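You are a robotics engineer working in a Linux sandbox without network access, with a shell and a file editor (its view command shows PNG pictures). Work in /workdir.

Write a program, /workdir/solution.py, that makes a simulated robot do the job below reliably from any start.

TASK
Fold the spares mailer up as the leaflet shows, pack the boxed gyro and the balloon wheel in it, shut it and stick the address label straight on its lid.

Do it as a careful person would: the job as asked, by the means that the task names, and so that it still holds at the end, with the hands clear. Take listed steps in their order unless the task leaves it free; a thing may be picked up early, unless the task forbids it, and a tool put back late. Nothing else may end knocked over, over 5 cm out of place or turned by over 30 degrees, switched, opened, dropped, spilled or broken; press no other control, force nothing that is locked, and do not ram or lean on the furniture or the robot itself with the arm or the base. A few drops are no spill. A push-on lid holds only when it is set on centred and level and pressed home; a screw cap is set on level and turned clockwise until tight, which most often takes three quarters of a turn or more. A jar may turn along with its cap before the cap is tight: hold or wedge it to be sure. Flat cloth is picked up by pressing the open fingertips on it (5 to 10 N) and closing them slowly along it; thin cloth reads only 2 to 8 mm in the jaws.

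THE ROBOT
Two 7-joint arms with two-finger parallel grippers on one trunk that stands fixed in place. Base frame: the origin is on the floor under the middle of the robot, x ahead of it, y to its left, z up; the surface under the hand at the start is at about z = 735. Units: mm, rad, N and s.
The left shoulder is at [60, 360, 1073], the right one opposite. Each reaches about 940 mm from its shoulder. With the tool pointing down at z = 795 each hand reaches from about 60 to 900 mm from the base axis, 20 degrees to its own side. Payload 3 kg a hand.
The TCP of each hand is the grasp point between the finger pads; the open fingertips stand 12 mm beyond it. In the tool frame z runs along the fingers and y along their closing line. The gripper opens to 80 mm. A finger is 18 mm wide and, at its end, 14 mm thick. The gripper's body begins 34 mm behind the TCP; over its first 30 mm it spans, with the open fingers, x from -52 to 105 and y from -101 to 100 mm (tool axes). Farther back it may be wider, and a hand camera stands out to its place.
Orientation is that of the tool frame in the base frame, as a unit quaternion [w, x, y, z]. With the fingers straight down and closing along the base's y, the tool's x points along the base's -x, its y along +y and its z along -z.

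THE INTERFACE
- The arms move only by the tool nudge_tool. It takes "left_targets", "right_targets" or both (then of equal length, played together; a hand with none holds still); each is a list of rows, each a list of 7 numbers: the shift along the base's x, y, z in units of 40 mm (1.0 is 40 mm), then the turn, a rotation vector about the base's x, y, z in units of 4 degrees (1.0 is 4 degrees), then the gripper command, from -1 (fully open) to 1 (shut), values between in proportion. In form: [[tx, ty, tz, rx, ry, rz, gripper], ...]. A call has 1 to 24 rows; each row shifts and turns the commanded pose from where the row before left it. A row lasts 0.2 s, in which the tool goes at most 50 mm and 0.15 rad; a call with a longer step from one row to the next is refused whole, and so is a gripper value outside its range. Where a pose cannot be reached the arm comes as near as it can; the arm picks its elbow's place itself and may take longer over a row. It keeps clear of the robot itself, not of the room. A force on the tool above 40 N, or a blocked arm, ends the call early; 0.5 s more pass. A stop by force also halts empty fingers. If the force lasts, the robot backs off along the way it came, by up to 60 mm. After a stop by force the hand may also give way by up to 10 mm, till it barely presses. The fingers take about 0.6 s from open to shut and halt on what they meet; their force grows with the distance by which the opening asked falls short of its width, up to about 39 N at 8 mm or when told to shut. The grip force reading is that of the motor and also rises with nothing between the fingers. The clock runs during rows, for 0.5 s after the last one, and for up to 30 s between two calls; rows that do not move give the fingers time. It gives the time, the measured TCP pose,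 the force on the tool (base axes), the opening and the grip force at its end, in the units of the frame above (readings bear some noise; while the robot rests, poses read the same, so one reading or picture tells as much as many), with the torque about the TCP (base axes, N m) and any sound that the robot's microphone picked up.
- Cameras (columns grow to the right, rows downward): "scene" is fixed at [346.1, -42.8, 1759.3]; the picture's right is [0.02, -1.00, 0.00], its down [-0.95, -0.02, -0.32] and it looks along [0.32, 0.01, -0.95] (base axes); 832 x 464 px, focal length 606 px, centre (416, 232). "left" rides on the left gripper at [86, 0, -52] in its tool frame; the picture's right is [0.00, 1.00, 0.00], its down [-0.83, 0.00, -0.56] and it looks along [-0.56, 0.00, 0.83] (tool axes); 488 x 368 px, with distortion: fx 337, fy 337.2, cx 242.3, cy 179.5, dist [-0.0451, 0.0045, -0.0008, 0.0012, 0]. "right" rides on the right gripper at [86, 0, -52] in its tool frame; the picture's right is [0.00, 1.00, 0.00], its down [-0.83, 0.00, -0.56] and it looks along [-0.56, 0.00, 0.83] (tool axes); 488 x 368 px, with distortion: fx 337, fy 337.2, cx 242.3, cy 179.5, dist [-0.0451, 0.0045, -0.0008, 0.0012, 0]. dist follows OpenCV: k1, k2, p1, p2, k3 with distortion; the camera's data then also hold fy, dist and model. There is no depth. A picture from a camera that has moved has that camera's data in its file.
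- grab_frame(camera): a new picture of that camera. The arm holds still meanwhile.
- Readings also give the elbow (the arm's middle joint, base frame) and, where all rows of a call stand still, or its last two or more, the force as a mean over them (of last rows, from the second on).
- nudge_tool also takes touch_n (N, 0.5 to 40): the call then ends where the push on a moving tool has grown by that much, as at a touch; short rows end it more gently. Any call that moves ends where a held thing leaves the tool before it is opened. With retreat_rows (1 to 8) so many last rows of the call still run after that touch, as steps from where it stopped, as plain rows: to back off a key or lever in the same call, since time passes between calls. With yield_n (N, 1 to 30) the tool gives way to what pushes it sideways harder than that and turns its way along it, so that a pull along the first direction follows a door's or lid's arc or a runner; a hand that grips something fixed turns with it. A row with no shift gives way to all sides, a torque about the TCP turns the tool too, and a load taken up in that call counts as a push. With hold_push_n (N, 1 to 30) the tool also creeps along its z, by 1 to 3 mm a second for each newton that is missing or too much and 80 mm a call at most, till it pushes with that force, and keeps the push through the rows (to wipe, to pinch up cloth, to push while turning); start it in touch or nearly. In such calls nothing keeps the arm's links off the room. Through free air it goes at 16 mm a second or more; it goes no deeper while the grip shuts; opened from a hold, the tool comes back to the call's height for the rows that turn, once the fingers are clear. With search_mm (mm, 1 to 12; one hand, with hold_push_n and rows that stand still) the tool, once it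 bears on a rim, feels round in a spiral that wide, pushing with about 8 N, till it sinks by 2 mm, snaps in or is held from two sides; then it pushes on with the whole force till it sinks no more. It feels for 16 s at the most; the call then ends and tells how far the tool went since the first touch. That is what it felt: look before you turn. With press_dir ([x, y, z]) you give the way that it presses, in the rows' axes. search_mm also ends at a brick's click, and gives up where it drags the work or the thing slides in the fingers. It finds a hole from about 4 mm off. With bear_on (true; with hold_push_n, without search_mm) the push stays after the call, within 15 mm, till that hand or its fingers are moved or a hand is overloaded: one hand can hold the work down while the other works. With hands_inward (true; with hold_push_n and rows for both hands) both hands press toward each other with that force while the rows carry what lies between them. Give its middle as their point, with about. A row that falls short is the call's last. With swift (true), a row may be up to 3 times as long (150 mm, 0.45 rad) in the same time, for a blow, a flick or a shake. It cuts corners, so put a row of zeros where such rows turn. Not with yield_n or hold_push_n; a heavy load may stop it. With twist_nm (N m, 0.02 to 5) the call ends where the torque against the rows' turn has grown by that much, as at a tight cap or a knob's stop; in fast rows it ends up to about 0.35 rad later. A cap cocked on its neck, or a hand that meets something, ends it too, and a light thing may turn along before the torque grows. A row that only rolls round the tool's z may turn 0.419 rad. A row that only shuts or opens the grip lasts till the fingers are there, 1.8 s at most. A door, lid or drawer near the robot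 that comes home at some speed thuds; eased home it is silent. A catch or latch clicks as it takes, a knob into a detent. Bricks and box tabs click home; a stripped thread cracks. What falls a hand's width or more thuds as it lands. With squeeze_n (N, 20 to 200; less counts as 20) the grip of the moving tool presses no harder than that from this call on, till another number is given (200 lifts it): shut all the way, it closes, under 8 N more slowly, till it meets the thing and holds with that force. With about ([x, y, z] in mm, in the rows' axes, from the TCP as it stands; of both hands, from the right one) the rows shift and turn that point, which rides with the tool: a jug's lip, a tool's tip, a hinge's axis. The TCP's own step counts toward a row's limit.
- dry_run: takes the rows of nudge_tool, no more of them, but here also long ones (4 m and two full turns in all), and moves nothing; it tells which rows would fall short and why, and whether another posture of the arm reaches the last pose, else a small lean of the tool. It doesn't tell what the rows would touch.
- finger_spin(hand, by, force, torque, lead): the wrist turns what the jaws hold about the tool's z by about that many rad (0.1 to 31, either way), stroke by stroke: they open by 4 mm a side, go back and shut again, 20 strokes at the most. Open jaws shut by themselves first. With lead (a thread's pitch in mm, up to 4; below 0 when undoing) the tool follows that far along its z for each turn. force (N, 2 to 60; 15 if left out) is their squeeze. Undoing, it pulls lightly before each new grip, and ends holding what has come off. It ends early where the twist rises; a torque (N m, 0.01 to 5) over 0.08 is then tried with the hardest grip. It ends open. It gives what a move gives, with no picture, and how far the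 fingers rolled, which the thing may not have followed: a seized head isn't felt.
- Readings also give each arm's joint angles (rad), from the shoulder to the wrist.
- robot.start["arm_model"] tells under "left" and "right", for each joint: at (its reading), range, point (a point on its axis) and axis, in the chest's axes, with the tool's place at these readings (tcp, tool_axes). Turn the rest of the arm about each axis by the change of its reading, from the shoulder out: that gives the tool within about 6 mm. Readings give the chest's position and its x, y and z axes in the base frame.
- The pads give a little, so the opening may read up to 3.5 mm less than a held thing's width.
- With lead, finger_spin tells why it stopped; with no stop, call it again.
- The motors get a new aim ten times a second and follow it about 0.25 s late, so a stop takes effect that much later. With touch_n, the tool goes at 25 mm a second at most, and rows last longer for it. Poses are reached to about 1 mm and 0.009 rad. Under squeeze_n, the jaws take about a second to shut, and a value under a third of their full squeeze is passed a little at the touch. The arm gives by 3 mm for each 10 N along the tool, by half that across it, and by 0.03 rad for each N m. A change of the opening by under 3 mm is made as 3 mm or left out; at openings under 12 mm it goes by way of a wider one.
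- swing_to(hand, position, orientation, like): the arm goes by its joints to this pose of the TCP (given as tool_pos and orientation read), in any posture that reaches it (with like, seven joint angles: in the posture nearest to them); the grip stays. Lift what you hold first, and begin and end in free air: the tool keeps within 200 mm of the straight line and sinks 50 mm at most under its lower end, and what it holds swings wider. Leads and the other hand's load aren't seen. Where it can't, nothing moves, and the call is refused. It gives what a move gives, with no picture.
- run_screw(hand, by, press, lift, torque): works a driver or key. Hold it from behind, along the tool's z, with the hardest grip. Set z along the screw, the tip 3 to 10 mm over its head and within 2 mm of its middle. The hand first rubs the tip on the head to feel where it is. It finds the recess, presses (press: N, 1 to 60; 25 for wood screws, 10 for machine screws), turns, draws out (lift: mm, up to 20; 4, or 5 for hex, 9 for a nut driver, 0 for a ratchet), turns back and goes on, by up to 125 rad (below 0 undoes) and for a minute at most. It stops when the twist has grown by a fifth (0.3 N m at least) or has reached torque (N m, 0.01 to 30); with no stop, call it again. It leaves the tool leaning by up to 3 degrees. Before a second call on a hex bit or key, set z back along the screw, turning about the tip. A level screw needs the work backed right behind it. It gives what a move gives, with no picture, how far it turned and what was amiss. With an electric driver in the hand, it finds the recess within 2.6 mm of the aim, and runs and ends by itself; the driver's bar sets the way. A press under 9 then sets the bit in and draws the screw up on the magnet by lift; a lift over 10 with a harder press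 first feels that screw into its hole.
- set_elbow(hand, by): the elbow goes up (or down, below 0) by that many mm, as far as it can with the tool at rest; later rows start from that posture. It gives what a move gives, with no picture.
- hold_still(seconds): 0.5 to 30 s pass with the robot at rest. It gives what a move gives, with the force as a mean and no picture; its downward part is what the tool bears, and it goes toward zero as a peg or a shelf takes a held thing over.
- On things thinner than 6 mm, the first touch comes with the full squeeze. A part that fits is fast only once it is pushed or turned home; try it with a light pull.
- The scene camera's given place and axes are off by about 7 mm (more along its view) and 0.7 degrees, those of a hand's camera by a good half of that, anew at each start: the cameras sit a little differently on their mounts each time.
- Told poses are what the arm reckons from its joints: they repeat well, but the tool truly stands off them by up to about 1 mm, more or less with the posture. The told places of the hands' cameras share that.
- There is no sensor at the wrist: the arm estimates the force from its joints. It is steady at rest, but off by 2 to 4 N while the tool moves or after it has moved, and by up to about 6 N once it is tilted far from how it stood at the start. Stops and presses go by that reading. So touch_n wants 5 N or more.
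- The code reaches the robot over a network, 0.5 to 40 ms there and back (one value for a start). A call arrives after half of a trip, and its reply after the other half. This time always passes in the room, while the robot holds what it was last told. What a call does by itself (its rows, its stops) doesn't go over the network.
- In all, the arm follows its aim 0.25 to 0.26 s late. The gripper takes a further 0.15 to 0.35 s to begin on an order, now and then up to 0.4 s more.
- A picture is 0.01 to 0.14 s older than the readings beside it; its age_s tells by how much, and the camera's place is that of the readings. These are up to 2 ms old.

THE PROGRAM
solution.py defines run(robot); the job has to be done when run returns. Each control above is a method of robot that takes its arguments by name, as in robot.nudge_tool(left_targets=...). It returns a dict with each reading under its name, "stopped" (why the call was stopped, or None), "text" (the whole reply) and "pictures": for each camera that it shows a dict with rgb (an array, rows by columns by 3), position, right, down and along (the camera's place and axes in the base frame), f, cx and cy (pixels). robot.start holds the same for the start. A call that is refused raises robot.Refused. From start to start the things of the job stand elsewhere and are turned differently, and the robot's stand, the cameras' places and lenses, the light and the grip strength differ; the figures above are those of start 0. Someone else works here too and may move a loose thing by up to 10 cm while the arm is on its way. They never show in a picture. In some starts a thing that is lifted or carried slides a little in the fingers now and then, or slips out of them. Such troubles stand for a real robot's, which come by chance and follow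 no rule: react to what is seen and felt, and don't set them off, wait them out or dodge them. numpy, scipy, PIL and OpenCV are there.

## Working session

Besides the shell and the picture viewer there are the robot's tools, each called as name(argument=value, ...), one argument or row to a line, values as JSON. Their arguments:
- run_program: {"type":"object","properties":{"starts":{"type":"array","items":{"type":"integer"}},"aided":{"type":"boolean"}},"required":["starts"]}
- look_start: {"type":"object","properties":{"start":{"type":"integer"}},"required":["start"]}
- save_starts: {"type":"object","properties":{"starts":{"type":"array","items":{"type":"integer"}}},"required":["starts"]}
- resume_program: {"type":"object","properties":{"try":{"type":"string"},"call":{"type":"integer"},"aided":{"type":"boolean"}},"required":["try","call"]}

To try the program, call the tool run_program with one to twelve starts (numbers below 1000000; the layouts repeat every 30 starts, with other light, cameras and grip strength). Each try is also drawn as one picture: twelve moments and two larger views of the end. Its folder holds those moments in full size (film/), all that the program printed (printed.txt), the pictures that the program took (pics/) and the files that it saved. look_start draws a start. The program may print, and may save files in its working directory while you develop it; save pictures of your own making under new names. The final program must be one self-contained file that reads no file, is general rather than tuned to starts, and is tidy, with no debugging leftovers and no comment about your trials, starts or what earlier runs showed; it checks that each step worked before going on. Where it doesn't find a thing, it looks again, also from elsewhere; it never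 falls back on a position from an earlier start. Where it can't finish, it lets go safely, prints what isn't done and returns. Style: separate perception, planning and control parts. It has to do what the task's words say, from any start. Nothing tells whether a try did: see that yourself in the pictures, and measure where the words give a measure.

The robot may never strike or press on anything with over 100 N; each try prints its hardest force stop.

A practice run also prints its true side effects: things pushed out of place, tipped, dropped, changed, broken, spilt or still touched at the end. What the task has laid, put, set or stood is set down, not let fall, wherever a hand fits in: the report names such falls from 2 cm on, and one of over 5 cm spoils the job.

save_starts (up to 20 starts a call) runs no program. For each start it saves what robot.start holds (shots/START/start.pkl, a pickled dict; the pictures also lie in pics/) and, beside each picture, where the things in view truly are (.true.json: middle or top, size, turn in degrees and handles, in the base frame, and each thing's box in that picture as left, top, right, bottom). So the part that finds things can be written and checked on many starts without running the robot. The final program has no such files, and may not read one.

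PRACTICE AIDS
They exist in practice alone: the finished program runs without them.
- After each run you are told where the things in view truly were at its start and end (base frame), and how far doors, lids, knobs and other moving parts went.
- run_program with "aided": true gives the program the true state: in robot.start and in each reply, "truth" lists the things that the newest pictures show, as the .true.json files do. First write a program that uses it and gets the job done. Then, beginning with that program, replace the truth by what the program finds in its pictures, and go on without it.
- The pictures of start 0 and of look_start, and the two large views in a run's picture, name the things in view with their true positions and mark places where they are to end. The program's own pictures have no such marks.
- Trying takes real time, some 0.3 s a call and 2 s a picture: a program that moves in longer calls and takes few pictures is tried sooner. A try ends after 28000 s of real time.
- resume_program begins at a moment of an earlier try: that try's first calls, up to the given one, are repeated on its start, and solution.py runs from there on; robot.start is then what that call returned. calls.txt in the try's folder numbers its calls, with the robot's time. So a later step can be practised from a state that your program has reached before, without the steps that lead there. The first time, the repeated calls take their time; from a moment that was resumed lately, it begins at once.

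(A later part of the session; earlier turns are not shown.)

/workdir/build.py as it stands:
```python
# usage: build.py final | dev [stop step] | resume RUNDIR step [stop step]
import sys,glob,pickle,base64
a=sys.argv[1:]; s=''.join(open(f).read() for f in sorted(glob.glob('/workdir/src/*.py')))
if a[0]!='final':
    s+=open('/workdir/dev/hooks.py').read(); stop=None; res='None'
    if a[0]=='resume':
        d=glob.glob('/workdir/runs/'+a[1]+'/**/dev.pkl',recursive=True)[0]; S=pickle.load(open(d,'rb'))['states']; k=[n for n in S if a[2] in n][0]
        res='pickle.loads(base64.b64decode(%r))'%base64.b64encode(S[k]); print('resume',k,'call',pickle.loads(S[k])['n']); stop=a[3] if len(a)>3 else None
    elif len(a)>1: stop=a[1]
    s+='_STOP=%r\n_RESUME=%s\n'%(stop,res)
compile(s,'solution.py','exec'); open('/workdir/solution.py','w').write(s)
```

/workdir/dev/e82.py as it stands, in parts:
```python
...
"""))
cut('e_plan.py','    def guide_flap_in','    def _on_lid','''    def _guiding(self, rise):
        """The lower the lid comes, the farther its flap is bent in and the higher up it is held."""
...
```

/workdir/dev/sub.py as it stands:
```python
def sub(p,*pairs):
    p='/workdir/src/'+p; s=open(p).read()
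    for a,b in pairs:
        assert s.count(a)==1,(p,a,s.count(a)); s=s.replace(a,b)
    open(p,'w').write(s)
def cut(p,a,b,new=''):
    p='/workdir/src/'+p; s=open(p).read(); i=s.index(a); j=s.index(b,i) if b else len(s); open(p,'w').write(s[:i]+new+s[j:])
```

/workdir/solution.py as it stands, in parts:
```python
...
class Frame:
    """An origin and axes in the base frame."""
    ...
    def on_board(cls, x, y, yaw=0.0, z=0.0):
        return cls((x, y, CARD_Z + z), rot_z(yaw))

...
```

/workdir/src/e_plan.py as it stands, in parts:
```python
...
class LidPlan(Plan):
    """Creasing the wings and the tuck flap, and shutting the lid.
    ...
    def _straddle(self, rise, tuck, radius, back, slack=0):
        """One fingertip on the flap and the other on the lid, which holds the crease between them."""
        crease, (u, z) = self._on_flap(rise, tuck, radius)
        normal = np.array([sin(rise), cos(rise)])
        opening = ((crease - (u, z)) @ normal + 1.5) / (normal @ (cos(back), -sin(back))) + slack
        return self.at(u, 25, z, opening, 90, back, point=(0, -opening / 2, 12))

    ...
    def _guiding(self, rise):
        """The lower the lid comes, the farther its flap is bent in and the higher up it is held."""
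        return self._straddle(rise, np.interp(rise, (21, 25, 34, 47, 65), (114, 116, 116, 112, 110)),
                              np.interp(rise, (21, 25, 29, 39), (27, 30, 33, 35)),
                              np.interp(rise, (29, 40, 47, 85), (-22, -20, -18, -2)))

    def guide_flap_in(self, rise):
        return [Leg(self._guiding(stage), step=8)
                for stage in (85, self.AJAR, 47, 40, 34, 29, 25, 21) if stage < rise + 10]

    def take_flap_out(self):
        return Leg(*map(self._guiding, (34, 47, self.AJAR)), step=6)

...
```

```bash
cd /workdir/dev; python3 - <<'EOF'
from sub import *
sub('e_plan.py',("for stage in (85, self.AJAR, 47, 40, 34, 29, 25, 21) if stage < rise + 10]","for stage in (85, 72, self.AJAR, 47, 40, 34, 29, 25, 21) if stage < rise + 5]"))
EOF
cd ..; python3 build.py dev; python3 - <<'EOF'
import importlib.util,numpy as np
sp=importlib.util.spec_from_file_location('s','/workdir/solution.py'); m=importlib.util.module_from_spec(sp); sp.loader.exec_module(m)
p=m.LidPlan(m.Frame.on_board(560,0),'right')
for st in [(85, 110, 35, -2), (65, 110, 35, -10), (47, 112, 35, -18), (40, 114, 35, -20),(34, 116, 34, -21), (29, 116, 33, -22), (25, 116, 30, -22), (21, 114, 27, -22)]:
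    a,b=p._straddle(*st),p._guiding(st[0]); print(st,a.position-b.position,round(a.opening-b.opening,2))
print(len(p.guide_flap_in(94)),len(p.guide_flap_in(61)),len(p.take_flap_out().poses))
EOF
```

```text
(85, 110, 35, -2) [0. 0. 0.] 0.0
(65, 110, 35, -10) [ 0.1  0.  -0.1] 0.07
(47, 112, 35, -18) [0. 0. 0.] 0.0
(40, 114, 35, -20) [-0.1  0.   0. ] 0.04
(34, 116, 34, -21) [ 0.  0. -0.] 0.04
(29, 116, 33, -22) [0. 0. 0.] 0.0
(25, 116, 30, -22) [0. 0. 0.] 0.0
(21, 114, 27, -22) [0. 0. 0.] 0.0
9 7 3
```

run_program(
  starts=[31,32,38,39,40,44,49,58],
  aided=true,
)

```text
start 31: the program ran to its end; ended at 683 s after 389 calls; force stops 0; side effects: none; picture: runs/080_start31/film.png
truly, at the start (base frame, mm): spares mailer middle [572.0, -71.0, 748.0], turned -77.0 degrees; boxed gyro middle [718.0, 227.0, 755.0], turned 85.0 degrees; spares mailer inside top [576.0, -71.0, 750.0], turned -77.0 degrees; balloon wheel middle [540.0, 221.0, 755.0], turned 95.0 degrees; address label middle [649.0, -402.0, 822.0], turned -91.0 degrees; spares mailer right wall top middle [607.0, -227.0, 748.0], turned to -0.0 degrees (shut 90.0, open 0.0); spares mailer right inner wall middle [614.0, -258.0, 748.0], turned to -0.0 degrees (shut 90.0, open 0.0); spares mailer right outer wall middle [600.0, -196.0, 748.0], turned to 0.0 degrees (shut 90.0, open 0.0); spares mailer right front ear middle [516.0, -207.0, 748.0], turned to -0.0 degrees (shut 90.0, open 0.0); spares mailer right back ear middle [680.0, -170.0, 748.0], turned to 0.0 degrees (shut 90.0, open 0.0); label feeder middle [687.0, -403.0, 784.0], turned -91.0 degrees; spares mailer front wall middle [489.0, -90.0, 748.0], turned to 0.0 degrees (shut 90.0, open 0.0); spares mailer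 right lid wing middle [762.0, -139.0, 748.0], turned to 0.0 degrees (shut 90.0, open 0.0); spares mailer back wall middle [655.0, -53.0, 748.0], turned to -0.0 degrees (shut 90.0, open 0.0); black project board middle [649.0, -57.0, 741.0], turned -91.0 degrees; spares mailer lid middle [737.0, -34.0, 748.0], turned to 0.0 degrees (shut 90.0, open 0.0)
truly, at the end (base frame, mm): spares mailer middle [605.0, -53.0, 748.0], turned -79.0 degrees; boxed gyro middle [612.0, -92.0, 758.0], turned -168.0 degrees; balloon wheel middle [599.0, -15.0, 758.0], turned 108.0 degrees; address label middle [649.0, -402.0, 822.0], turned -91.0 degrees; spares mailer tuck flap middle [571.0, -59.0, 889.0], turned to 64.7 degrees (shut 90.0, open 0.0); spares mailer lid middle [627.0, -48.0, 850.0], turned to 36.5 degrees (shut 90.0, open 0.0); spares mailer left lid wing middle [595.0, 29.0, 839.0], turned to 103.2 degrees (shut 90.0, open 0.0); spares mailer right lid wing middle [627.0, -132.0, 839.0], turned to 101.5 degrees (shut 90.0, open 0.0); spares mailer left wall top middle [586.0, 41.0, 807.0], turned to 89.5 degrees (shut 90.0, open 0.0); spares mailer left outer wall middle [585.0, 44.0, 778.0], turned to 89.5 degrees (shut 90.0, open 0.0); spares mailer left inner wall middle [587.0, 37.0, 778.0], turned to 89.8 degrees (shut 90.0, open 0.0); spares mailer front wall middle [549.0, -64.0, 777.0], turned to 89.4 degrees (shut 90.0, open 0.0); spares mailer right inner wall middle [623.0, -142.0, 778.0], turned to 89.8 degrees (shut 90.0, open 0.0); spares mailer back wall middle [660.0, -41.0, 778.0], turned to 90.3 degrees (shut 90.0, open 0.0); spares mailer right outer wall middle [624.0, -149.0, 778.0], turned to 89.5 degrees (shut 90.0, open 0.0); black project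 board middle [650.0, -57.0, 741.0], turned -91.0 degrees
truly, parts that move: spares mailer right wall top turns from 90 (shut) to 0 (open) degrees: -0 at the start, -0 to 91 on the way, 89.5 at the end; spares mailer right inner wall turns from 90 (shut) to 0 (open) degrees: -0 at the start, -0 to 135.7 on the way, 89.8 at the end; spares mailer right outer wall turns from 90 (shut) to 0 (open) degrees: 0 at the start, -0.3 to 90.6 on the way, 89.5 at the end; spares mailer right front ear turns from 90 (shut) to 0 (open) degrees: -0 at the start, -0 to 162.7 on the way, 89.5 at the end; spares mailer right back ear turns from 90 (shut) to 0 (open) degrees: 0 at the start, -31.1 to 159.7 on the way, 89.5 at the end; spares mailer front wall turns from 90 (shut) to 0 (open) degrees: 0 at the start, 0 to 91.9 on the way, 89.4 at the end; spares mailer right lid wing turns from 90 (shut) to 0 (open) degrees: 0 at the start, 0 to 172 on the way, 101.5 at the end; spares mailer back wall turns from 90 (shut) to 0 (open) degrees: -0 at the start, -0 to 154.6 on the way, 90.3 at the end
Stopped while shutting the lid: the tuck flap does not go in behind the front wall.
Not done: shutting the lid, peeling the label, sticking the label on

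start 32: the program ran to its end; ended at 661 s after 397 calls; force stops 0; side effects: none; picture: runs/080_start32/film.png
truly, at the start (base frame, mm): spares mailer middle [567.0, -22.0, 748.0], turned -91.0 degrees; boxed gyro middle [705.0, 305.0, 755.0], turned -109.0 degrees; spares mailer inside top [571.0, -22.0, 750.0], turned -91.0 degrees; balloon wheel middle [539.0, 233.0, 755.0], turned 86.0 degrees; address label middle [650.0, -368.0, 822.0], turned -91.0 degrees; spares mailer left inner wall middle [569.0, 169.0, 748.0], turned to -0.0 degrees (shut 90.0, open 0.0); spares mailer right wall top middle [566.0, -182.0, 748.0], turned to -0.0 degrees (shut 90.0, open 0.0); spares mailer right outer wall middle [566.0, -150.0, 748.0], turned to 0.0 degrees (shut 90.0, open 0.0); spares mailer right inner wall middle [565.0, -214.0, 748.0], turned to -0.0 degrees (shut 90.0, open 0.0); spares mailer left wall top middle [569.0, 138.0, 748.0], turned to -0.0 degrees (shut 90.0, open 0.0); spares mailer right back ear middle [650.0, -143.0, 748.0], turned to 0.0 degrees (shut 90.0, open 0.0); spares mailer right front ear middle [482.0, -141.0, 748.0], turned to -0.0 degrees (shut 90.0, open 0.0); spares mailer left outer wall middle [568.0, 105.0, 748.0], turned to 0.0 degrees (shut 90.0, open 0.0); spares mailer left front ear middle [484.0, 98.0, 748.0], turned to -0.0 degrees (shut 90.0, open 0.0); spares mailer left back ear middle [652.0, 97.0, 748.0], turned to 0.0 degrees (shut 90.0, open 0.0); spares mailer right lid wing middle [736.0, -132.0, 748.0], turned to 0.0 degrees (shut 90.0, open 0.0)
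truly, at the end (base frame, mm): spares mailer middle [522.0, -15.0, 748.0], turned -87.0 degrees; address label middle [524.0, -35.0, 806.0], turned -88.0 degrees; spares mailer left wall top middle [518.0, 80.0, 807.0], turned to 89.4 degrees (shut 90.0, open 0.0); spares mailer right wall top middle [526.0, -111.0, 807.0], turned to 89.3 degrees (shut 90.0, open 0.0); spares mailer left lid wing middle [519.0, 67.0, 783.0], turned to 103.2 degrees (shut 90.0, open 0.0); spares mailer left outer wall middle [518.0, 83.0, 778.0], turned to 89.5 degrees (shut 90.0, open 0.0); spares mailer right lid wing middle [526.0, -98.0, 783.0], turned to 101.6 degrees (shut 90.0, open 0.0); spares mailer left inner wall middle [518.0, 76.0, 778.0], turned to 89.9 degrees (shut 90.0, open 0.0); spares mailer right outer wall middle [527.0, -114.0, 778.0], turned to 89.5 degrees (shut 90.0, open 0.0); spares mailer right inner wall middle [526.0, -107.0, 778.0], turned to 90.0 degrees (shut 90.0, open 0.0); spares mailer lid middle [523.0, -15.0, 804.0], turned to 91.5 degrees (shut 90.0, open 0.0); spares mailer back wall middle [578.0, -13.0, 778.0], turned to 90.9 degrees (shut 90.0, open 0.0); spares mailer front wall middle [465.0, -18.0, 777.0], turned to 89.4 degrees (shut 90.0, open 0.0); spares mailer tuck flap middle [469.0, -18.0, 776.0], turned to 88.0 degrees (shut 90.0, open 0.0); black project board middle [651.0, -23.0, 741.0], turned -91.0 degrees; label feeder middle [694.0, -368.0, 784.0], turned -91.0 degrees
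truly, parts that move: spares mailer left inner wall turns from 90 (shut) to 0 (open) degrees: -0 at the start, -0 to 109.9 on the way, 89.9 at the end; spares mailer right wall top turns from 90 (shut) to 0 (open) degrees: -0 at the start, -0.1 to 98.8 on the way, 89.3 at the end; spares mailer right outer wall turns from 90 (shut) to 0 (open) degrees: 0 at the start, -0.1 to 90.5 on the way, 89.5 at the end; spares mailer right inner wall turns from 90 (shut) to 0 (open) degrees: -0 at the start, -0 to 100.6 on the way, 90 at the end; spares mailer left wall top turns from 90 (shut) to 0 (open) degrees: -0 at the start, -0 to 98.9 on the way, 89.4 at the end; spares mailer right back ear turns from 90 (shut) to 0 (open) degrees: 0 at the start, -32.9 to 158.8 on the way, 89.5 at the end; spares mailer right front ear turns from 90 (shut) to 0 (open) degrees: -0 at the start, -0 to 159.9 on the way, 89.5 at the end; spares mailer left outer wall turns from 90 (shut) to 0 (open) degrees: 0 at the start, -0.1 to 90.5 on the way, 89.5 at the end
The mailer is packed, shut and labelled.

start 38: the program ran to its end; ended at 597 s after 354 calls; force stops 0; side effects: none; picture: runs/080_start38/film.png
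truly, at the start (base frame, mm): spares mailer middle [573.0, -46.0, 748.0], turned -90.0 degrees; boxed gyro middle [716.0, 206.0, 755.0], turned -113.0 degrees; spares mailer inside top [577.0, -46.0, 750.0], turned -90.0 degrees; balloon wheel middle [619.0, 309.0, 755.0], turned 16.0 degrees; address label middle [659.0, -391.0, 822.0], turned -90.0 degrees; spares mailer right wall top middle [573.0, -206.0, 748.0], turned to -0.0 degrees (shut 90.0, open 0.0); spares mailer right outer wall middle [573.0, -173.0, 748.0], turned to 0.0 degrees (shut 90.0, open 0.0); spares mailer right back ear middle [657.0, -166.0, 748.0], turned to 0.0 degrees (shut 90.0, open 0.0); spares mailer right inner wall middle [573.0, -237.0, 748.0], turned to -0.0 degrees (shut 90.0, open 0.0); spares mailer right lid wing middle [744.0, -154.0, 748.0], turned to 0.0 degrees (shut 90.0, open 0.0); spares mailer back wall middle [659.0, -46.0, 748.0], turned to -0.0 degrees (shut 90.0, open 0.0); black project board middle [656.0, -46.0, 741.0], turned -90.0 degrees; label feeder middle [697.0, -391.0, 784.0], turned -90.0 degrees; spares mailer front wall middle [488.0, -46.0, 748.0], turned to 0.0 degrees (shut 90.0, open 0.0); spares mailer lid middle [743.0, -46.0, 748.0], turned to 0.0 degrees (shut 90.0, open 0.0); spares mailer left inner wall middle [573.0, 146.0, 748.0], turned to -0.0 degrees (shut 90.0, open 0.0)
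truly, at the end (base frame, mm): spares mailer middle [575.0, -48.0, 748.0], turned -81.0 degrees; boxed gyro middle [583.0, -85.0, 758.0], turned 8.0 degrees; balloon wheel middle [571.0, -11.0, 758.0], turned 24.0 degrees; address label middle [660.0, -391.0, 822.0], turned -90.0 degrees; spares mailer right lid wing middle [587.0, -130.0, 823.0], turned to 101.3 degrees (shut 90.0, open 0.0); spares mailer tuck flap middle [518.0, -58.0, 865.0], turned to 51.5 degrees (shut 90.0, open 0.0); spares mailer left lid wing middle [560.0, 32.0, 823.0], turned to 103.2 degrees (shut 90.0, open 0.0); spares mailer right wall top middle [591.0, -142.0, 807.0], turned to 89.7 degrees (shut 90.0, open 0.0); spares mailer left wall top middle [560.0, 46.0, 807.0], turned to 89.9 degrees (shut 90.0, open 0.0); spares mailer lid middle [586.0, -46.0, 839.0], turned to 52.4 degrees (shut 90.0, open 0.0); spares mailer right outer wall middle [591.0, -145.0, 778.0], turned to 89.5 degrees (shut 90.0, open 0.0); spares mailer right inner wall middle [590.0, -138.0, 778.0], turned to 89.6 degrees (shut 90.0, open 0.0); spares mailer left outer wall middle [559.0, 49.0, 778.0], turned to 89.5 degrees (shut 90.0, open 0.0); spares mailer front wall middle [520.0, -57.0, 777.0], turned to 90.7 degrees (shut 90.0, open 0.0); spares mailer back wall middle [630.0, -39.0, 778.0], turned to 91.2 degrees (shut 90.0, open 0.0); black project board middle [657.0, -46.0, 741.0], turned -90.0 degrees
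truly, parts that move: spares mailer right wall top turns from 90 (shut) to 0 (open) degrees: -0 at the start, -0.1 to 97.8 on the way, 89.7 at the end; spares mailer right outer wall turns from 90 (shut) to 0 (open) degrees: 0 at the start, 0 to 90.5 on the way, 89.5 at the end; spares mailer right back ear turns from 90 (shut) to 0 (open) degrees: 0 at the start, -32.7 to 158.3 on the way, 89.5 at the end; spares mailer right inner wall turns from 90 (shut) to 0 (open) degrees: -0 at the start, -0 to 110.8 on the way, 89.6 at the end; spares mailer right lid wing turns from 90 (shut) to 0 (open) degrees: 0 at the start, 0 to 172 on the way, 101.3 at the end; spares mailer back wall turns from 90 (shut) to 0 (open) degrees: -0 at the start, -0 to 155.1 on the way, 91.2 at the end; spares mailer front wall turns from 90 (shut) to 0 (open) degrees: 0 at the start, 0 to 91.7 on the way, 90.7 at the end; spares mailer lid turns from 90 (shut) to 0 (open) degrees: 0 at the start, -47.8 to 86.8 on the way, 52.4 at the end
Stopped while shutting the lid: the lid does not stay shut.
Not done: shutting the lid, peeling the label, sticking the label on

start 39: the program ran to its end; ended at 739 s after 437 calls; force stops 0; side effects: none; picture: runs/080_start39/film.png
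truly, at the start (base frame, mm): spares mailer middle [572.0, 80.0, 748.0], turned -90.0 degrees; boxed gyro middle [706.0, 459.0, 755.0], turned 77.0 degrees; spares mailer inside top [576.0, 80.0, 750.0], turned -90.0 degrees; balloon wheel middle [667.0, 334.0, 755.0], turned 144.0 degrees; address label middle [658.0, -265.0, 822.0], turned -90.0 degrees; label feeder middle [696.0, -265.0, 784.0], turned -90.0 degrees; spares mailer right inner wall middle [572.0, -112.0, 748.0], turned to -0.0 degrees (shut 90.0, open 0.0); spares mailer right wall top middle [572.0, -80.0, 748.0], turned to -0.0 degrees (shut 90.0, open 0.0); spares mailer left inner wall middle [572.0, 272.0, 748.0], turned to -0.0 degrees (shut 90.0, open 0.0); spares mailer right outer wall middle [572.0, -48.0, 748.0], turned to 0.0 degrees (shut 90.0, open 0.0); spares mailer right back ear middle [656.0, -40.0, 748.0], turned to 0.0 degrees (shut 90.0, open 0.0); spares mailer left wall top middle [572.0, 240.0, 748.0], turned to -0.0 degrees (shut 90.0, open 0.0); spares mailer left outer wall middle [572.0, 208.0, 748.0], turned to 0.0 degrees (shut 90.0, open 0.0); spares mailer left front ear middle [488.0, 200.0, 748.0], turned to -0.0 degrees (shut 90.0, open 0.0); spares mailer right lid wing middle [742.0, -28.0, 748.0], turned to 0.0 degrees (shut 90.0, open 0.0); spares mailer right front ear middle [488.0, -40.0, 748.0], turned to -0.0 degrees (shut 90.0, open 0.0)
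truly, at the end (base frame, mm): address label middle [570.0, 70.0, 806.0], turned -86.0 degrees; spares mailer left wall top middle [560.0, 183.0, 807.0], turned to 88.5 degrees (shut 90.0, open 0.0); spares mailer right wall top middle [575.0, -7.0, 807.0], turned to 87.9 degrees (shut 90.0, open 0.0); spares mailer left lid wing middle [562.0, 170.0, 783.0], turned to 103.2 degrees (shut 90.0, open 0.0); spares mailer right lid wing middle [575.0, 6.0, 783.0], turned to 101.6 degrees (shut 90.0, open 0.0); spares mailer left outer wall middle [560.0, 186.0, 778.0], turned to 89.5 degrees (shut 90.0, open 0.0); spares mailer right outer wall middle [575.0, -10.0, 778.0], turned to 89.5 degrees (shut 90.0, open 0.0); spares mailer left inner wall middle [560.0, 179.0, 778.0], turned to 90.8 degrees (shut 90.0, open 0.0); spares mailer right inner wall middle [575.0, -3.0, 778.0], turned to 91.4 degrees (shut 90.0, open 0.0); spares mailer lid middle [568.0, 88.0, 804.0], turned to 91.5 degrees (shut 90.0, open 0.0); spares mailer back wall middle [623.0, 92.0, 778.0], turned to 90.9 degrees (shut 90.0, open 0.0); spares mailer front wall middle [511.0, 84.0, 777.0], turned to 89.4 degrees (shut 90.0, open 0.0); spares mailer tuck flap middle [514.0, 84.0, 776.0], turned to 88.0 degrees (shut 90.0, open 0.0); black project board middle [656.0, 80.0, 741.0], turned -90.0 degrees; label feeder middle [697.0, -265.0, 784.0], turned -90.0 degrees; mailer leaflet middle [975.0, 80.0, 868.0], turned -90.0 degrees
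truly, parts that move: spares mailer right inner wall turns from 90 (shut) to 0 (open) degrees: -0 at the start, -0 to 134.4 on the way, 91.4 at the end; spares mailer right wall top turns from 90 (shut) to 0 (open) degrees: -0 at the start, -0.1 to 90.6 on the way, 87.9 at the end; spares mailer left inner wall turns from 90 (shut) to 0 (open) degrees: -0 at the start, -0 to 111.5 on the way, 90.8 at the end; spares mailer right outer wall turns from 90 (shut) to 0 (open) degrees: 0 at the start, 0 to 90.6 on the way, 89.5 at the end; spares mailer right back ear turns from 90 (shut) to 0 (open) degrees: 0 at the start, -34.5 to 160.7 on the way, 89.5 at the end; spares mailer left wall top turns from 90 (shut) to 0 (open) degrees: -0 at the start, -0 to 98.2 on the way, 88.5 at the end; spares mailer left outer wall turns from 90 (shut) to 0 (open) degrees: 0 at the start, 0 to 90.5 on the way, 89.5 at the end; spares mailer left front ear turns from 90 (shut) to 0 (open) degrees: -0 at the start, -0 to 162.4 on the way, 89.6 at the end
The mailer is packed, shut and labelled.

start 40: the program ran to its end; ended at 612 s after 354 calls; force stops 0; side effects: none; picture: runs/080_start40/film.png
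truly, at the start (base frame, mm): spares mailer middle [569.0, -21.0, 748.0], turned -90.0 degrees; boxed gyro middle [717.0, 258.0, 755.0], turned -135.0 degrees; spares mailer inside top [573.0, -21.0, 750.0], turned -90.0 degrees; balloon wheel middle [678.0, 359.0, 755.0], turned 7.0 degrees; address label middle [653.0, -366.0, 822.0], turned -90.0 degrees; spares mailer left inner wall middle [569.0, 171.0, 748.0], turned to -0.0 degrees (shut 90.0, open 0.0); spares mailer left wall top middle [569.0, 139.0, 748.0], turned to -0.0 degrees (shut 90.0, open 0.0); spares mailer left outer wall middle [569.0, 107.0, 748.0], turned to 0.0 degrees (shut 90.0, open 0.0); spares mailer left back ear middle [653.0, 99.0, 748.0], turned to 0.0 degrees (shut 90.0, open 0.0); spares mailer left front ear middle [485.0, 99.0, 748.0], turned to -0.0 degrees (shut 90.0, open 0.0); spares mailer left lid wing middle [739.0, 87.0, 748.0], turned to 0.0 degrees (shut 90.0, open 0.0); spares mailer right inner wall middle [568.0, -213.0, 748.0], turned to -0.0 degrees (shut 90.0, open 0.0); spares mailer right wall top middle [568.0, -181.0, 748.0], turned to -0.0 degrees (shut 90.0, open 0.0); spares mailer right outer wall middle [568.0, -148.0, 748.0], turned to 0.0 degrees (shut 90.0, open 0.0); label feeder middle [691.0, -366.0, 784.0], turned -90.0 degrees; spares mailer right back ear middle [652.0, -141.0, 748.0], turned to 0.0 degrees (shut 90.0, open 0.0)
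truly, at the end (base frame, mm): spares mailer middle [571.0, -23.0, 748.0], turned -83.0 degrees; boxed gyro middle [572.0, -60.0, 758.0], turned 7.0 degrees; balloon wheel middle [566.0, 13.0, 758.0], turned 15.0 degrees; address label middle [654.0, -366.0, 822.0], turned -90.0 degrees; spares mailer right lid wing middle [580.0, -105.0, 823.0], turned to 101.4 degrees (shut 90.0, open 0.0); spares mailer tuck flap middle [514.0, -31.0, 865.0], turned to 50.5 degrees (shut 90.0, open 0.0); spares mailer left lid wing middle [559.0, 58.0, 823.0], turned to 103.1 degrees (shut 90.0, open 0.0); spares mailer right wall top middle [584.0, -117.0, 807.0], turned to 88.7 degrees (shut 90.0, open 0.0); spares mailer left wall top middle [559.0, 71.0, 807.0], turned to 89.3 degrees (shut 90.0, open 0.0); spares mailer lid middle [582.0, -22.0, 839.0], turned to 52.4 degrees (shut 90.0, open 0.0); spares mailer right outer wall middle [584.0, -121.0, 778.0], turned to 89.5 degrees (shut 90.0, open 0.0); spares mailer left outer wall middle [559.0, 75.0, 778.0], turned to 89.5 degrees (shut 90.0, open 0.0); spares mailer front wall middle [516.0, -30.0, 777.0], turned to 90.7 degrees (shut 90.0, open 0.0); spares mailer back wall middle [627.0, -16.0, 778.0], turned to 91.2 degrees (shut 90.0, open 0.0); black project board middle [652.0, -21.0, 741.0], turned -90.0 degrees; label feeder middle [692.0, -366.0, 784.0], turned -90.0 degrees
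truly, parts that move: spares mailer left inner wall turns from 90 (shut) to 0 (open) degrees: -0 at the start, -0 to 109.2 on the way, 90 at the end; spares mailer left wall top turns from 90 (shut) to 0 (open) degrees: -0 at the start, -0.1 to 98.8 on the way, 89.3 at the end; spares mailer left outer wall turns from 90 (shut) to 0 (open) degrees: 0 at the start, 0 to 90.5 on the way, 89.5 at the end; spares mailer left back ear turns from 90 (shut) to 0 (open) degrees: 0 at the start, -58.4 to 160.5 on the way, 90 at the end; spares mailer left front ear turns from 90 (shut) to 0 (open) degrees: -0 at the start, -0 to 161.5 on the way, 90 at the end; spares mailer left lid wing turns from 90 (shut) to 0 (open) degrees: 0 at the start, 0 to 172 on the way, 103.1 at the end; spares mailer right inner wall turns from 90 (shut) to 0 (open) degrees: -0 at the start, -0 to 133.6 on the way, 90.6 at the end; spares mailer right wall top turns from 90 (shut) to 0 (open) degrees: -0 at the start, -0 to 91.1 on the way, 88.7 at the end
Stopped while shutting the lid: the lid does not stay shut.
Not done: shutting the lid, peeling the label, sticking the label on

start 44: the program ran to its end; ended at 632 s after 362 calls; force stops 0; side effects: none; picture: runs/080_start44/film.png
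truly, at the start (base frame, mm): spares mailer middle [565.0, -51.0, 748.0], turned -90.0 degrees; boxed gyro middle [714.0, 243.0, 755.0], turned -16.0 degrees; spares mailer inside top [569.0, -51.0, 750.0], turned -90.0 degrees; balloon wheel middle [675.0, 346.0, 755.0], turned 134.0 degrees; address label middle [648.0, -397.0, 822.0], turned -90.0 degrees; spares mailer left inner wall middle [566.0, 140.0, 748.0], turned to -0.0 degrees (shut 90.0, open 0.0); spares mailer left wall top middle [566.0, 108.0, 748.0], turned to -0.0 degrees (shut 90.0, open 0.0); spares mailer left front ear middle [482.0, 69.0, 748.0], turned to -0.0 degrees (shut 90.0, open 0.0); spares mailer left outer wall middle [566.0, 76.0, 748.0], turned to 0.0 degrees (shut 90.0, open 0.0); spares mailer right wall top middle [564.0, -211.0, 748.0], turned to -0.0 degrees (shut 90.0, open 0.0); spares mailer right inner wall middle [563.0, -243.0, 748.0], turned to -0.0 degrees (shut 90.0, open 0.0); spares mailer right outer wall middle [564.0, -179.0, 748.0], turned to 0.0 degrees (shut 90.0, open 0.0); spares mailer right back ear middle [648.0, -172.0, 748.0], turned to 0.0 degrees (shut 90.0, open 0.0); spares mailer right front ear middle [480.0, -171.0, 748.0], turned to -0.0 degrees (shut 90.0, open 0.0); label feeder middle [686.0, -397.0, 784.0], turned -90.0 degrees; spares mailer left back ear middle [650.0, 68.0, 748.0], turned to 0.0 degrees (shut 90.0, open 0.0)
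truly, at the end (base frame, mm): spares mailer middle [602.0, -49.0, 748.0], turned -78.0 degrees; boxed gyro middle [609.0, -87.0, 758.0], turned 12.0 degrees; balloon wheel middle [595.0, -11.0, 758.0], turned 147.0 degrees; address label middle [649.0, -397.0, 822.0], turned -90.0 degrees; spares mailer tuck flap middle [568.0, -56.0, 888.0], turned to 65.3 degrees (shut 90.0, open 0.0); spares mailer lid middle [625.0, -44.0, 850.0], turned to 36.8 degrees (shut 90.0, open 0.0); spares mailer left lid wing middle [591.0, 33.0, 839.0], turned to 103.2 degrees (shut 90.0, open 0.0); spares mailer right lid wing middle [626.0, -129.0, 839.0], turned to 101.5 degrees (shut 90.0, open 0.0); spares mailer left wall top middle [582.0, 44.0, 807.0], turned to 88.2 degrees (shut 90.0, open 0.0); spares mailer left outer wall middle [581.0, 47.0, 778.0], turned to 89.5 degrees (shut 90.0, open 0.0); spares mailer front wall middle [547.0, -61.0, 777.0], turned to 89.4 degrees (shut 90.0, open 0.0); spares mailer right inner wall middle [622.0, -138.0, 778.0], turned to 90.7 degrees (shut 90.0, open 0.0); spares mailer right front ear middle [591.0, -149.0, 776.0], turned to 89.5 degrees (shut 90.0, open 0.0); spares mailer right outer wall middle [623.0, -145.0, 778.0], turned to 89.5 degrees (shut 90.0, open 0.0); spares mailer back wall middle [657.0, -37.0, 778.0], turned to 90.2 degrees (shut 90.0, open 0.0); black project board middle [648.0, -52.0, 741.0], turned -90.0 degrees
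truly, parts that move: spares mailer left inner wall turns from 90 (shut) to 0 (open) degrees: -0 at the start, -0 to 137.3 on the way, 91.1 at the end; spares mailer left wall top turns from 90 (shut) to 0 (open) degrees: -0 at the start, -0 to 91.2 on the way, 88.2 at the end; spares mailer left front ear turns from 90 (shut) to 0 (open) degrees: -0 at the start, -0 to 163.3 on the way, 89.5 at the end; spares mailer left outer wall turns from 90 (shut) to 0 (open) degrees: 0 at the start, 0 to 90.6 on the way, 89.5 at the end; spares mailer right wall top turns from 90 (shut) to 0 (open) degrees: -0 at the start, -0 to 91.4 on the way, 88.6 at the end; spares mailer right inner wall turns from 90 (shut) to 0 (open) degrees: -0 at the start, -0 to 135.1 on the way, 90.7 at the end; spares mailer right outer wall turns from 90 (shut) to 0 (open) degrees: 0 at the start, 0 to 90.6 on the way, 89.5 at the end; spares mailer right back ear turns from 90 (shut) to 0 (open) degrees: 0 at the start, -33.3 to 162.5 on the way, 89.5 at the end
Stopped while shutting the lid: the tuck flap does not go in behind the front wall.
Not done: shutting the lid, peeling the label, sticking the label on

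start 49: the program ran to its end; ended at 689 s after 411 calls; force stops 0; side effects: none; picture: runs/080_start49/film.png
truly, at the start (base frame, mm): spares mailer middle [565.0, 96.0, 748.0], turned -90.0 degrees; boxed gyro middle [705.0, 483.0, 755.0], turned 29.0 degrees; spares mailer inside top [569.0, 96.0, 750.0], turned -90.0 degrees; balloon wheel middle [533.0, 445.0, 755.0], turned 42.0 degrees; address label middle [650.0, -250.0, 822.0], turned -90.0 degrees; label feeder middle [688.0, -250.0, 784.0], turned -90.0 degrees; spares mailer right back ear middle [649.0, -24.0, 748.0], turned to 0.0 degrees (shut 90.0, open 0.0); spares mailer right inner wall middle [564.0, -96.0, 748.0], turned to -0.0 degrees (shut 90.0, open 0.0); spares mailer right wall top middle [564.0, -64.0, 748.0], turned to -0.0 degrees (shut 90.0, open 0.0); spares mailer right lid wing middle [735.0, -13.0, 748.0], turned to 0.0 degrees (shut 90.0, open 0.0); spares mailer right outer wall middle [565.0, -32.0, 748.0], turned to 0.0 degrees (shut 90.0, open 0.0); spares mailer left inner wall middle [566.0, 287.0, 748.0], turned to -0.0 degrees (shut 90.0, open 0.0); spares mailer right front ear middle [480.0, -24.0, 748.0], turned to -0.0 degrees (shut 90.0, open 0.0); spares mailer left front ear middle [482.0, 216.0, 748.0], turned to -0.0 degrees (shut 90.0, open 0.0); spares mailer left wall top middle [566.0, 256.0, 748.0], turned to -0.0 degrees (shut 90.0, open 0.0); spares mailer back wall middle [651.0, 95.0, 748.0], turned to -0.0 degrees (shut 90.0, open 0.0)
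truly, at the end (base frame, mm): spares mailer middle [559.0, 104.0, 748.0], turned -84.0 degrees; address label middle [561.0, 83.0, 806.0], turned -84.0 degrees; spares mailer left wall top middle [549.0, 199.0, 807.0], turned to 89.0 degrees (shut 90.0, open 0.0); spares mailer right wall top middle [570.0, 10.0, 807.0], turned to 88.5 degrees (shut 90.0, open 0.0); spares mailer left lid wing middle [551.0, 186.0, 783.0], turned to 103.1 degrees (shut 90.0, open 0.0); spares mailer right lid wing middle [569.0, 22.0, 783.0], turned to 101.4 degrees (shut 90.0, open 0.0); spares mailer left outer wall middle [548.0, 202.0, 778.0], turned to 89.5 degrees (shut 90.0, open 0.0); spares mailer right outer wall middle [570.0, 6.0, 778.0], turned to 89.5 degrees (shut 90.0, open 0.0); spares mailer left inner wall middle [549.0, 195.0, 778.0], turned to 90.3 degrees (shut 90.0, open 0.0); spares mailer right inner wall middle [569.0, 13.0, 778.0], turned to 90.8 degrees (shut 90.0, open 0.0); spares mailer lid middle [560.0, 104.0, 804.0], turned to 91.5 degrees (shut 90.0, open 0.0); spares mailer back wall middle [615.0, 110.0, 778.0], turned to 90.9 degrees (shut 90.0, open 0.0); spares mailer tuck flap middle [506.0, 98.0, 776.0], turned to 88.0 degrees (shut 90.0, open 0.0); spares mailer front wall middle [503.0, 98.0, 777.0], turned to 89.4 degrees (shut 90.0, open 0.0); black project board middle [649.0, 95.0, 741.0], turned -90.0 degrees; label feeder middle [692.0, -249.0, 784.0], turned -90.0 degrees
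truly, parts that move: spares mailer right back ear turns from 90 (shut) to 0 (open) degrees: 0 at the start, -33.6 to 157.8 on the way, 89.5 at the end; spares mailer right inner wall turns from 90 (shut) to 0 (open) degrees: -0 at the start, -0 to 133.6 on the way, 90.8 at the end; spares mailer right wall top turns from 90 (shut) to 0 (open) degrees: -0 at the start, -0 to 91.2 on the way, 88.5 at the end; spares mailer right lid wing turns from 90 (shut) to 0 (open) degrees: 0 at the start, 0 to 172 on the way, 101.4 at the end; spares mailer right outer wall turns from 90 (shut) to 0 (open) degrees: 0 at the start, 0 to 90.5 on the way, 89.5 at the end; spares mailer left inner wall turns from 90 (shut) to 0 (open) degrees: -0 at the start, -0 to 108.4 on the way, 90.3 at the end; spares mailer right front ear turns from 90 (shut) to 0 (open) degrees: -0 at the start, -0 to 164.9 on the way, 89.5 at the end; spares mailer left front ear turns from 90 (shut) to 0 (open) degrees: -0 at the start, -0 to 164 on the way, 89.5 at the end
The mailer is packed, shut and labelled.

start 58: the program ran to its end; ended at 661 s after 393 calls; force stops 1, the hardest at 40 N; side effects: none; picture: runs/080_start58/film.png
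truly, at the start (base frame, mm): spares mailer middle [565.0, -5.0, 748.0], turned -90.0 degrees; boxed gyro middle [716.0, 345.0, 755.0], turned -82.0 degrees; spares mailer inside top [569.0, -5.0, 750.0], turned -90.0 degrees; balloon wheel middle [552.0, 315.0, 755.0], turned -24.0 degrees; address label middle [651.0, -350.0, 822.0], turned -90.0 degrees; spares mailer right wall top middle [565.0, -165.0, 748.0], turned to -0.0 degrees (shut 90.0, open 0.0); spares mailer right outer wall middle [565.0, -132.0, 748.0], turned to 0.0 degrees (shut 90.0, open 0.0); spares mailer right inner wall middle [565.0, -197.0, 748.0], turned to -0.0 degrees (shut 90.0, open 0.0); spares mailer right front ear middle [481.0, -125.0, 748.0], turned to -0.0 degrees (shut 90.0, open 0.0); spares mailer left inner wall middle [565.0, 187.0, 748.0], turned to -0.0 degrees (shut 90.0, open 0.0); spares mailer right back ear middle [649.0, -125.0, 748.0], turned to 0.0 degrees (shut 90.0, open 0.0); spares mailer left wall top middle [565.0, 155.0, 748.0], turned to -0.0 degrees (shut 90.0, open 0.0); spares mailer front wall middle [479.0, -5.0, 748.0], turned to 0.0 degrees (shut 90.0, open 0.0); spares mailer back wall middle [650.0, -5.0, 748.0], turned to -0.0 degrees (shut 90.0, open 0.0); spares mailer left outer wall middle [565.0, 123.0, 748.0], turned to 0.0 degrees (shut 90.0, open 0.0); black project board middle [648.0, -5.0, 741.0], turned -90.0 degrees
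truly, at the end (base frame, mm): address label middle [536.0, -16.0, 806.0], turned -88.0 degrees; spares mailer left wall top middle [531.0, 100.0, 806.0], turned to 91.2 degrees (shut 90.0, open 0.0); spares mailer right wall top middle [537.0, -91.0, 807.0], turned to 89.1 degrees (shut 90.0, open 0.0); spares mailer left lid wing middle [532.0, 87.0, 783.0], turned to 103.2 degrees (shut 90.0, open 0.0); spares mailer left outer wall middle [531.0, 103.0, 778.0], turned to 89.5 degrees (shut 90.0, open 0.0); spares mailer left inner wall middle [531.0, 96.0, 778.0], turned to 88.1 degrees (shut 90.0, open 0.0); spares mailer right lid wing middle [537.0, -78.0, 783.0], turned to 101.4 degrees (shut 90.0, open 0.0); spares mailer right outer wall middle [537.0, -94.0, 778.0], turned to 89.5 degrees (shut 90.0, open 0.0); spares mailer right inner wall middle [537.0, -87.0, 778.0], turned to 90.2 degrees (shut 90.0, open 0.0); spares mailer lid middle [535.0, 5.0, 804.0], turned to 91.5 degrees (shut 90.0, open 0.0); spares mailer back wall middle [590.0, 6.0, 778.0], turned to 90.9 degrees (shut 90.0, open 0.0); spares mailer tuck flap middle [480.0, 3.0, 776.0], turned to 88.0 degrees (shut 90.0, open 0.0); spares mailer front wall middle [477.0, 3.0, 777.0], turned to 89.4 degrees (shut 90.0, open 0.0); black project board middle [648.0, -5.0, 741.0], turned -90.0 degrees; label feeder middle [692.0, -350.0, 784.0], turned -90.0 degrees
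truly, parts that move: spares mailer right wall top turns from 90 (shut) to 0 (open) degrees: -0 at the start, -0.1 to 91.5 on the way, 89.1 at the end; spares mailer right outer wall turns from 90 (shut) to 0 (open) degrees: 0 at the start, 0 to 90.6 on the way, 89.5 at the end; spares mailer right inner wall turns from 90 (shut) to 0 (open) degrees: -0 at the start, -0 to 134.6 on the way, 90.2 at the end; spares mailer right front ear turns from 90 (shut) to 0 (open) degrees: -0 at the start, -0 to 160.3 on the way, 89.5 at the end; spares mailer left inner wall turns from 90 (shut) to 0 (open) degrees: -0 at the start, -0 to 109.5 on the way, 88.1 at the end; spares mailer right back ear turns from 90 (shut) to 0 (open) degrees: 0 at the start, -33.9 to 161.3 on the way, 89.5 at the end; spares mailer left wall top turns from 90 (shut) to 0 (open) degrees: -0 at the start, -0 to 98.7 on the way, 91.2 at the end; spares mailer front wall turns from 90 (shut) to 0 (open) degrees: 0 at the start, 0 to 92.2 on the way, 89.4 at the end
The mailer is packed, shut and labelled.
```

```bash
cd /workdir; ls; ls runs | tail -20; wc -l src/*.py; cat dev/hooks.py
```

```text
__pycache__
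build.py
dev
mk.sh
pics
runs
shots
solution.py
src
start0
tmp
tools_mont.py
079_start0
079_start11
079_start12
079_start13
079_start25
079_start26
079_start27
079_start29
079_start4
079_start5
079_start6
079_start7
080_start31
080_start32
080_start38
080_start39
080_start40
080_start44
080_start49
080_start58
  212 src/a_base.py
  284 src/b_percep.py
  247 src/d_control.py
  586 src/e_plan.py
  530 src/f_job.py
 1859 total


# ---- dev hooks (practice only)
import pickle,base64,sys,traceback,time
np.set_printoptions(precision=1,suppress=True,linewidth=200)
_SH={'front wall':'F','back wall':'B','lid':'lid','left front ear':'LFe','right front ear':'RFe','left back ear':'LBe','right back ear':'RBe','left outer wall':'Lo','left wall top':'Lt','left inner wall':'Li','right outer wall':'Ro','right wall top':'Rt','right inner wall':'Ri','left lid wing':'Lw','right lid wing':'Rw','tuck flap':'T'}
_D=dict(n=0,T={},log=[],pics=[],fits=[],states={},ang={},calls=[])
_KN=('clock','chest position','chest axes','')
def _log(*a): _D['log'].append(' '.join(str(x) for x in a))
def _where():
    f=sys._getframe(2); out=[]
    while f:
        if isinstance(f.f_locals.get('self'),Job) and f.f_code.co_name!='<lambda>' and f.f_code.co_name[0] not in '<_': out.append('%s:%d'%(f.f_code.co_name,f.f_lineno-f.f_code.co_firstlineno))
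        f=f.f_back
    return out[-1] if out else '-'
def _truth(r):
    for t in r.get('truth',[]): _D['T'][t['name']]=t
    return {t['name']:t for t in r.get('truth',[])}
def _start(r): return r.start if 'arm_model' in r.start else {**_RESUME['start'],**r.start}
class _Robot:
    def __init__(s,r): s.r=r; s.L={h:Linkage(_start(r),h) for h in HANDS}; s.start=_start(r); s.Refused=r.Refused; _truth(r.start)
    def __getattr__(s,n):
        def f(**k):
            r=getattr(s.r,n)(**k); _D['n']+=1; T=_truth(r)
            if n=='grab_frame': r['pictures'][k['camera']]['n']=_D['n']; return r
            if 'clock' not in r: return r
            m=T.get('spares mailer'); ang={_SH.get(x[14:],x[14:]):t['now'] for x,t in sorted(T.items()) if 'now' in t}
            ch=' '.join('%s=%.0f'%(a,v) for a,v in ang.items() if abs(v-_D['ang'].get(a,0))>1.5)
            for a,v in ang.items():
                if abs(v-_D['ang'].get(a,0))>1.5: _D['ang'][a]=v
            it=' '.join('%s%s'%(x[-5:],[int(c) for c in T[x]['centre']]+[int(T[x]['yaw']+90),T[x]['tilt']]) for x in ('boxed gyro','balloon wheel','address label') if x in T and _D.get(x)!=(T[x]['centre'],T[x]['yaw']) and not _D.update({x:(T[x]['centre'],T[x]['yaw'])}))
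            hs=[h for h in HANDS if h+'_targets' in k or k.get('hand')==h]
            _log('%d t%.0f %s %s'%(_D['n'],r['clock'],_where(),''.join(h[0] for h in hs) or 'w'),('%d,%d,%d y%g t%g'%(*m['centre'],m['yaw']+90,m['tilt'])) if m else '-',ch,it,'|',
                 ' '.join('%s%s w%.0f'%(h[0],str(np.round(r[h+'_wrist_force']).astype(int).tolist()).replace(' ',''),r[h+'_gripper_width'])+(' s%.0f'%s.L[h].forward(r[h+'_joint angles'])[1] if h in hs else '')+(' q6=%.2f'%r[h+'_joint angles'][5] if r[h+'_joint angles'][5]<0.35 else '') for h in HANDS),' '.join(l for l in r.get('text','').split('\n') if l.split(':')[0] not in _KN and not l.startswith(('left','right','stop','tru')))[:120],('STOP '+r['stopped'][:110]) if r['stopped'] else '')
            _D['last']=r; _D['calls'].append(dict(n=_D['n'],name=n,args=k,where=_where(),stopped=r['stopped'],**{x:r[x] for x in r if x.startswith(('left_','right_'))}))
            return r
        return f
_vi=View.__init__
def _vinit(s,name,shot,mounts): _vi(s,name,shot,mounts); s.n=shot.get('n',0)
View.__init__=_vinit
_fi=Fit.__init__
def _finit(s,shape,guess,spread,views,reach=12.0,cameras=()):
    _fi(s,shape,guess,spread,views,reach,cameras)
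    t=_D['T'].get({'mailer':'spares mailer'}.get(getattr(shape,'name',''),getattr(shape,'name','')))
    err=np.array([s.state['x']-t['centre'][0],s.state['y']-t['centre'][1],(s.state['yaw']-t['yaw'])%180-90]) if t and 'x' in s.state else None
    if not any(f.name=="<listcomp>" or "refits" in (f.line or "") for f in traceback.extract_stack()[-3:-1]): _log('   FIT',getattr(shape,'name',''),[v.n for v in views],'err',err,'sup %.2f n%d'%(s.support(),len(s.names)),' '.join('%s=%.1f(%.1f)'%(k,s.state[k],s.error[k]) for k in spread))
    _D['fits'].append(dict(n=_D['n'],shape=getattr(shape,'name',''),guess=dict(guess),spread=dict(spread),views=[(v.n,v.name) for v in views],reach=reach,state=dict(s.state),mounts={k:v.copy() for k,v in views[0].mounts.items()},truth=dict(_D['T'])))
Fit.__init__=_finit
_find=find
def find(shape,views,area,z=0.0):
    st,sc=search(shape,views,area,z); r=_find(shape,views,area,z); t=_D['T'].get(shape.name)
    _log('   FIND',shape.name,[v.n for v in views],'score %.2f'%sc,'none' if r is None else '')
    if r is None and z==CARD and t and all(lo<c<hi for (lo,hi),c in zip(area,t['centre'])): _log('   MISSED IN BOX')
    return r
_fa=flap_angle
def flap_angle(state,flap,views):
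    r=_fa(state,flap,views); _log('   FLAP',flap,r); return r
def _tab(hand):
    T=_D['T']; g=lambda n:([t['now'] for k,t in T.items() if k.endswith(hand+' '+n)]+[0])[0]
    o,t,i=g('outer wall'),g('wall top'),g('inner wall')
    v=98+58.5*cos(o)+7*cos(o+t)+60*cos(o+t+i); z=58.5*sin(o)+7*sin(o+t)+60*sin(o+t+i)
    return 'o%.1f t%.1f i%.1f tab v%.2f z%.2f'%(o,t,i,v,z)
_wt=Arms.wait
def _wait(s,t):
    _wt(s,t); f=sys._getframe(1)
    if f.f_code.co_name=='press':
        h=f.f_locals['hand']; plan=f.f_back.f_locals['plan']; pose=s.reached(h); q=_D['last']
        _,v,z=plan.frame.local(pose.position+pose.axes@(0,0,-PALM))
        _log('   PALM',h,_tab(h),'palm v%.1f z%.1f'%(abs(v),z),'w%.1f ff%.1f fz%.0f'%(pose.opening,q[h+'_finger_force'],q[h+'_wrist_force'][2]),'clicks',s.clicks)
Arms.wait=_wait
_gf=Job.guide_flap_in
def _guide(job,plan):
    if _SHOVE and not _D.get('shoved'):
        _D['shoved']=1; _log('   SHOVE'); plan=LidPlan(plan.frame.moved((-_SHOVE,0,0)),'right')
    return _gf(job,plan)
Job.guide_flap_in=_guide
_SHOVE=7
_steps=Job.steps
def _devsteps(job):
    out=[]; names=[n for n,_ in _steps(job)]
    first=names.index(_RESUME['step']) if _RESUME else 0
    if _RESUME:
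        job.__dict__.update({k:(Frame(*v) if k=='station' and v else v) for k,v in _RESUME['job'].items()}); job.arms.aim={h:Pose(*p) for h,p in _RESUME['aim'].items()}
        _D['n']=_RESUME['n']; job.arms.reading=dict(job.arms.reading)
    for name,step in _steps(job)[first:]:
        def go(name=name,step=step):
            if name==_STOP: raise Trouble('dev stop')
            _log('==',name,'after call',_D['n'])
            _D['states'][name]=pickle.dumps(dict(step=name,n=_D['n'],start={k:job.arms.robot.start[k] for k in ('arm_model','chest position','chest axes')},aim={h:tuple(p) for h,p in job.arms.aim.items()},job={k:((v.origin,v.axes) if k=='station' and v else v) for k,v in job.__dict__.items() if k!='arms'}))
            step()
        out.append((name,go))
    return out
Job.steps=_devsteps
_run=run
def run(robot):
    try: _run(_Robot(robot))
    except Exception: _log(traceback.format_exc()); print(traceback.format_exc()[-400:])
    r=_D.get('last')
    if r: _log('END',_D['ang'],[(r[h+'_elbow'],r[h+'_joint angles']) for h in HANDS])
    open('log.txt','w').write('\n'.join(_D['log'])+'\n'); pickle.dump(dict(fits=_D['fits'],states=_D['states'],calls=_D['calls']),open('dev.pkl','wb'))
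```

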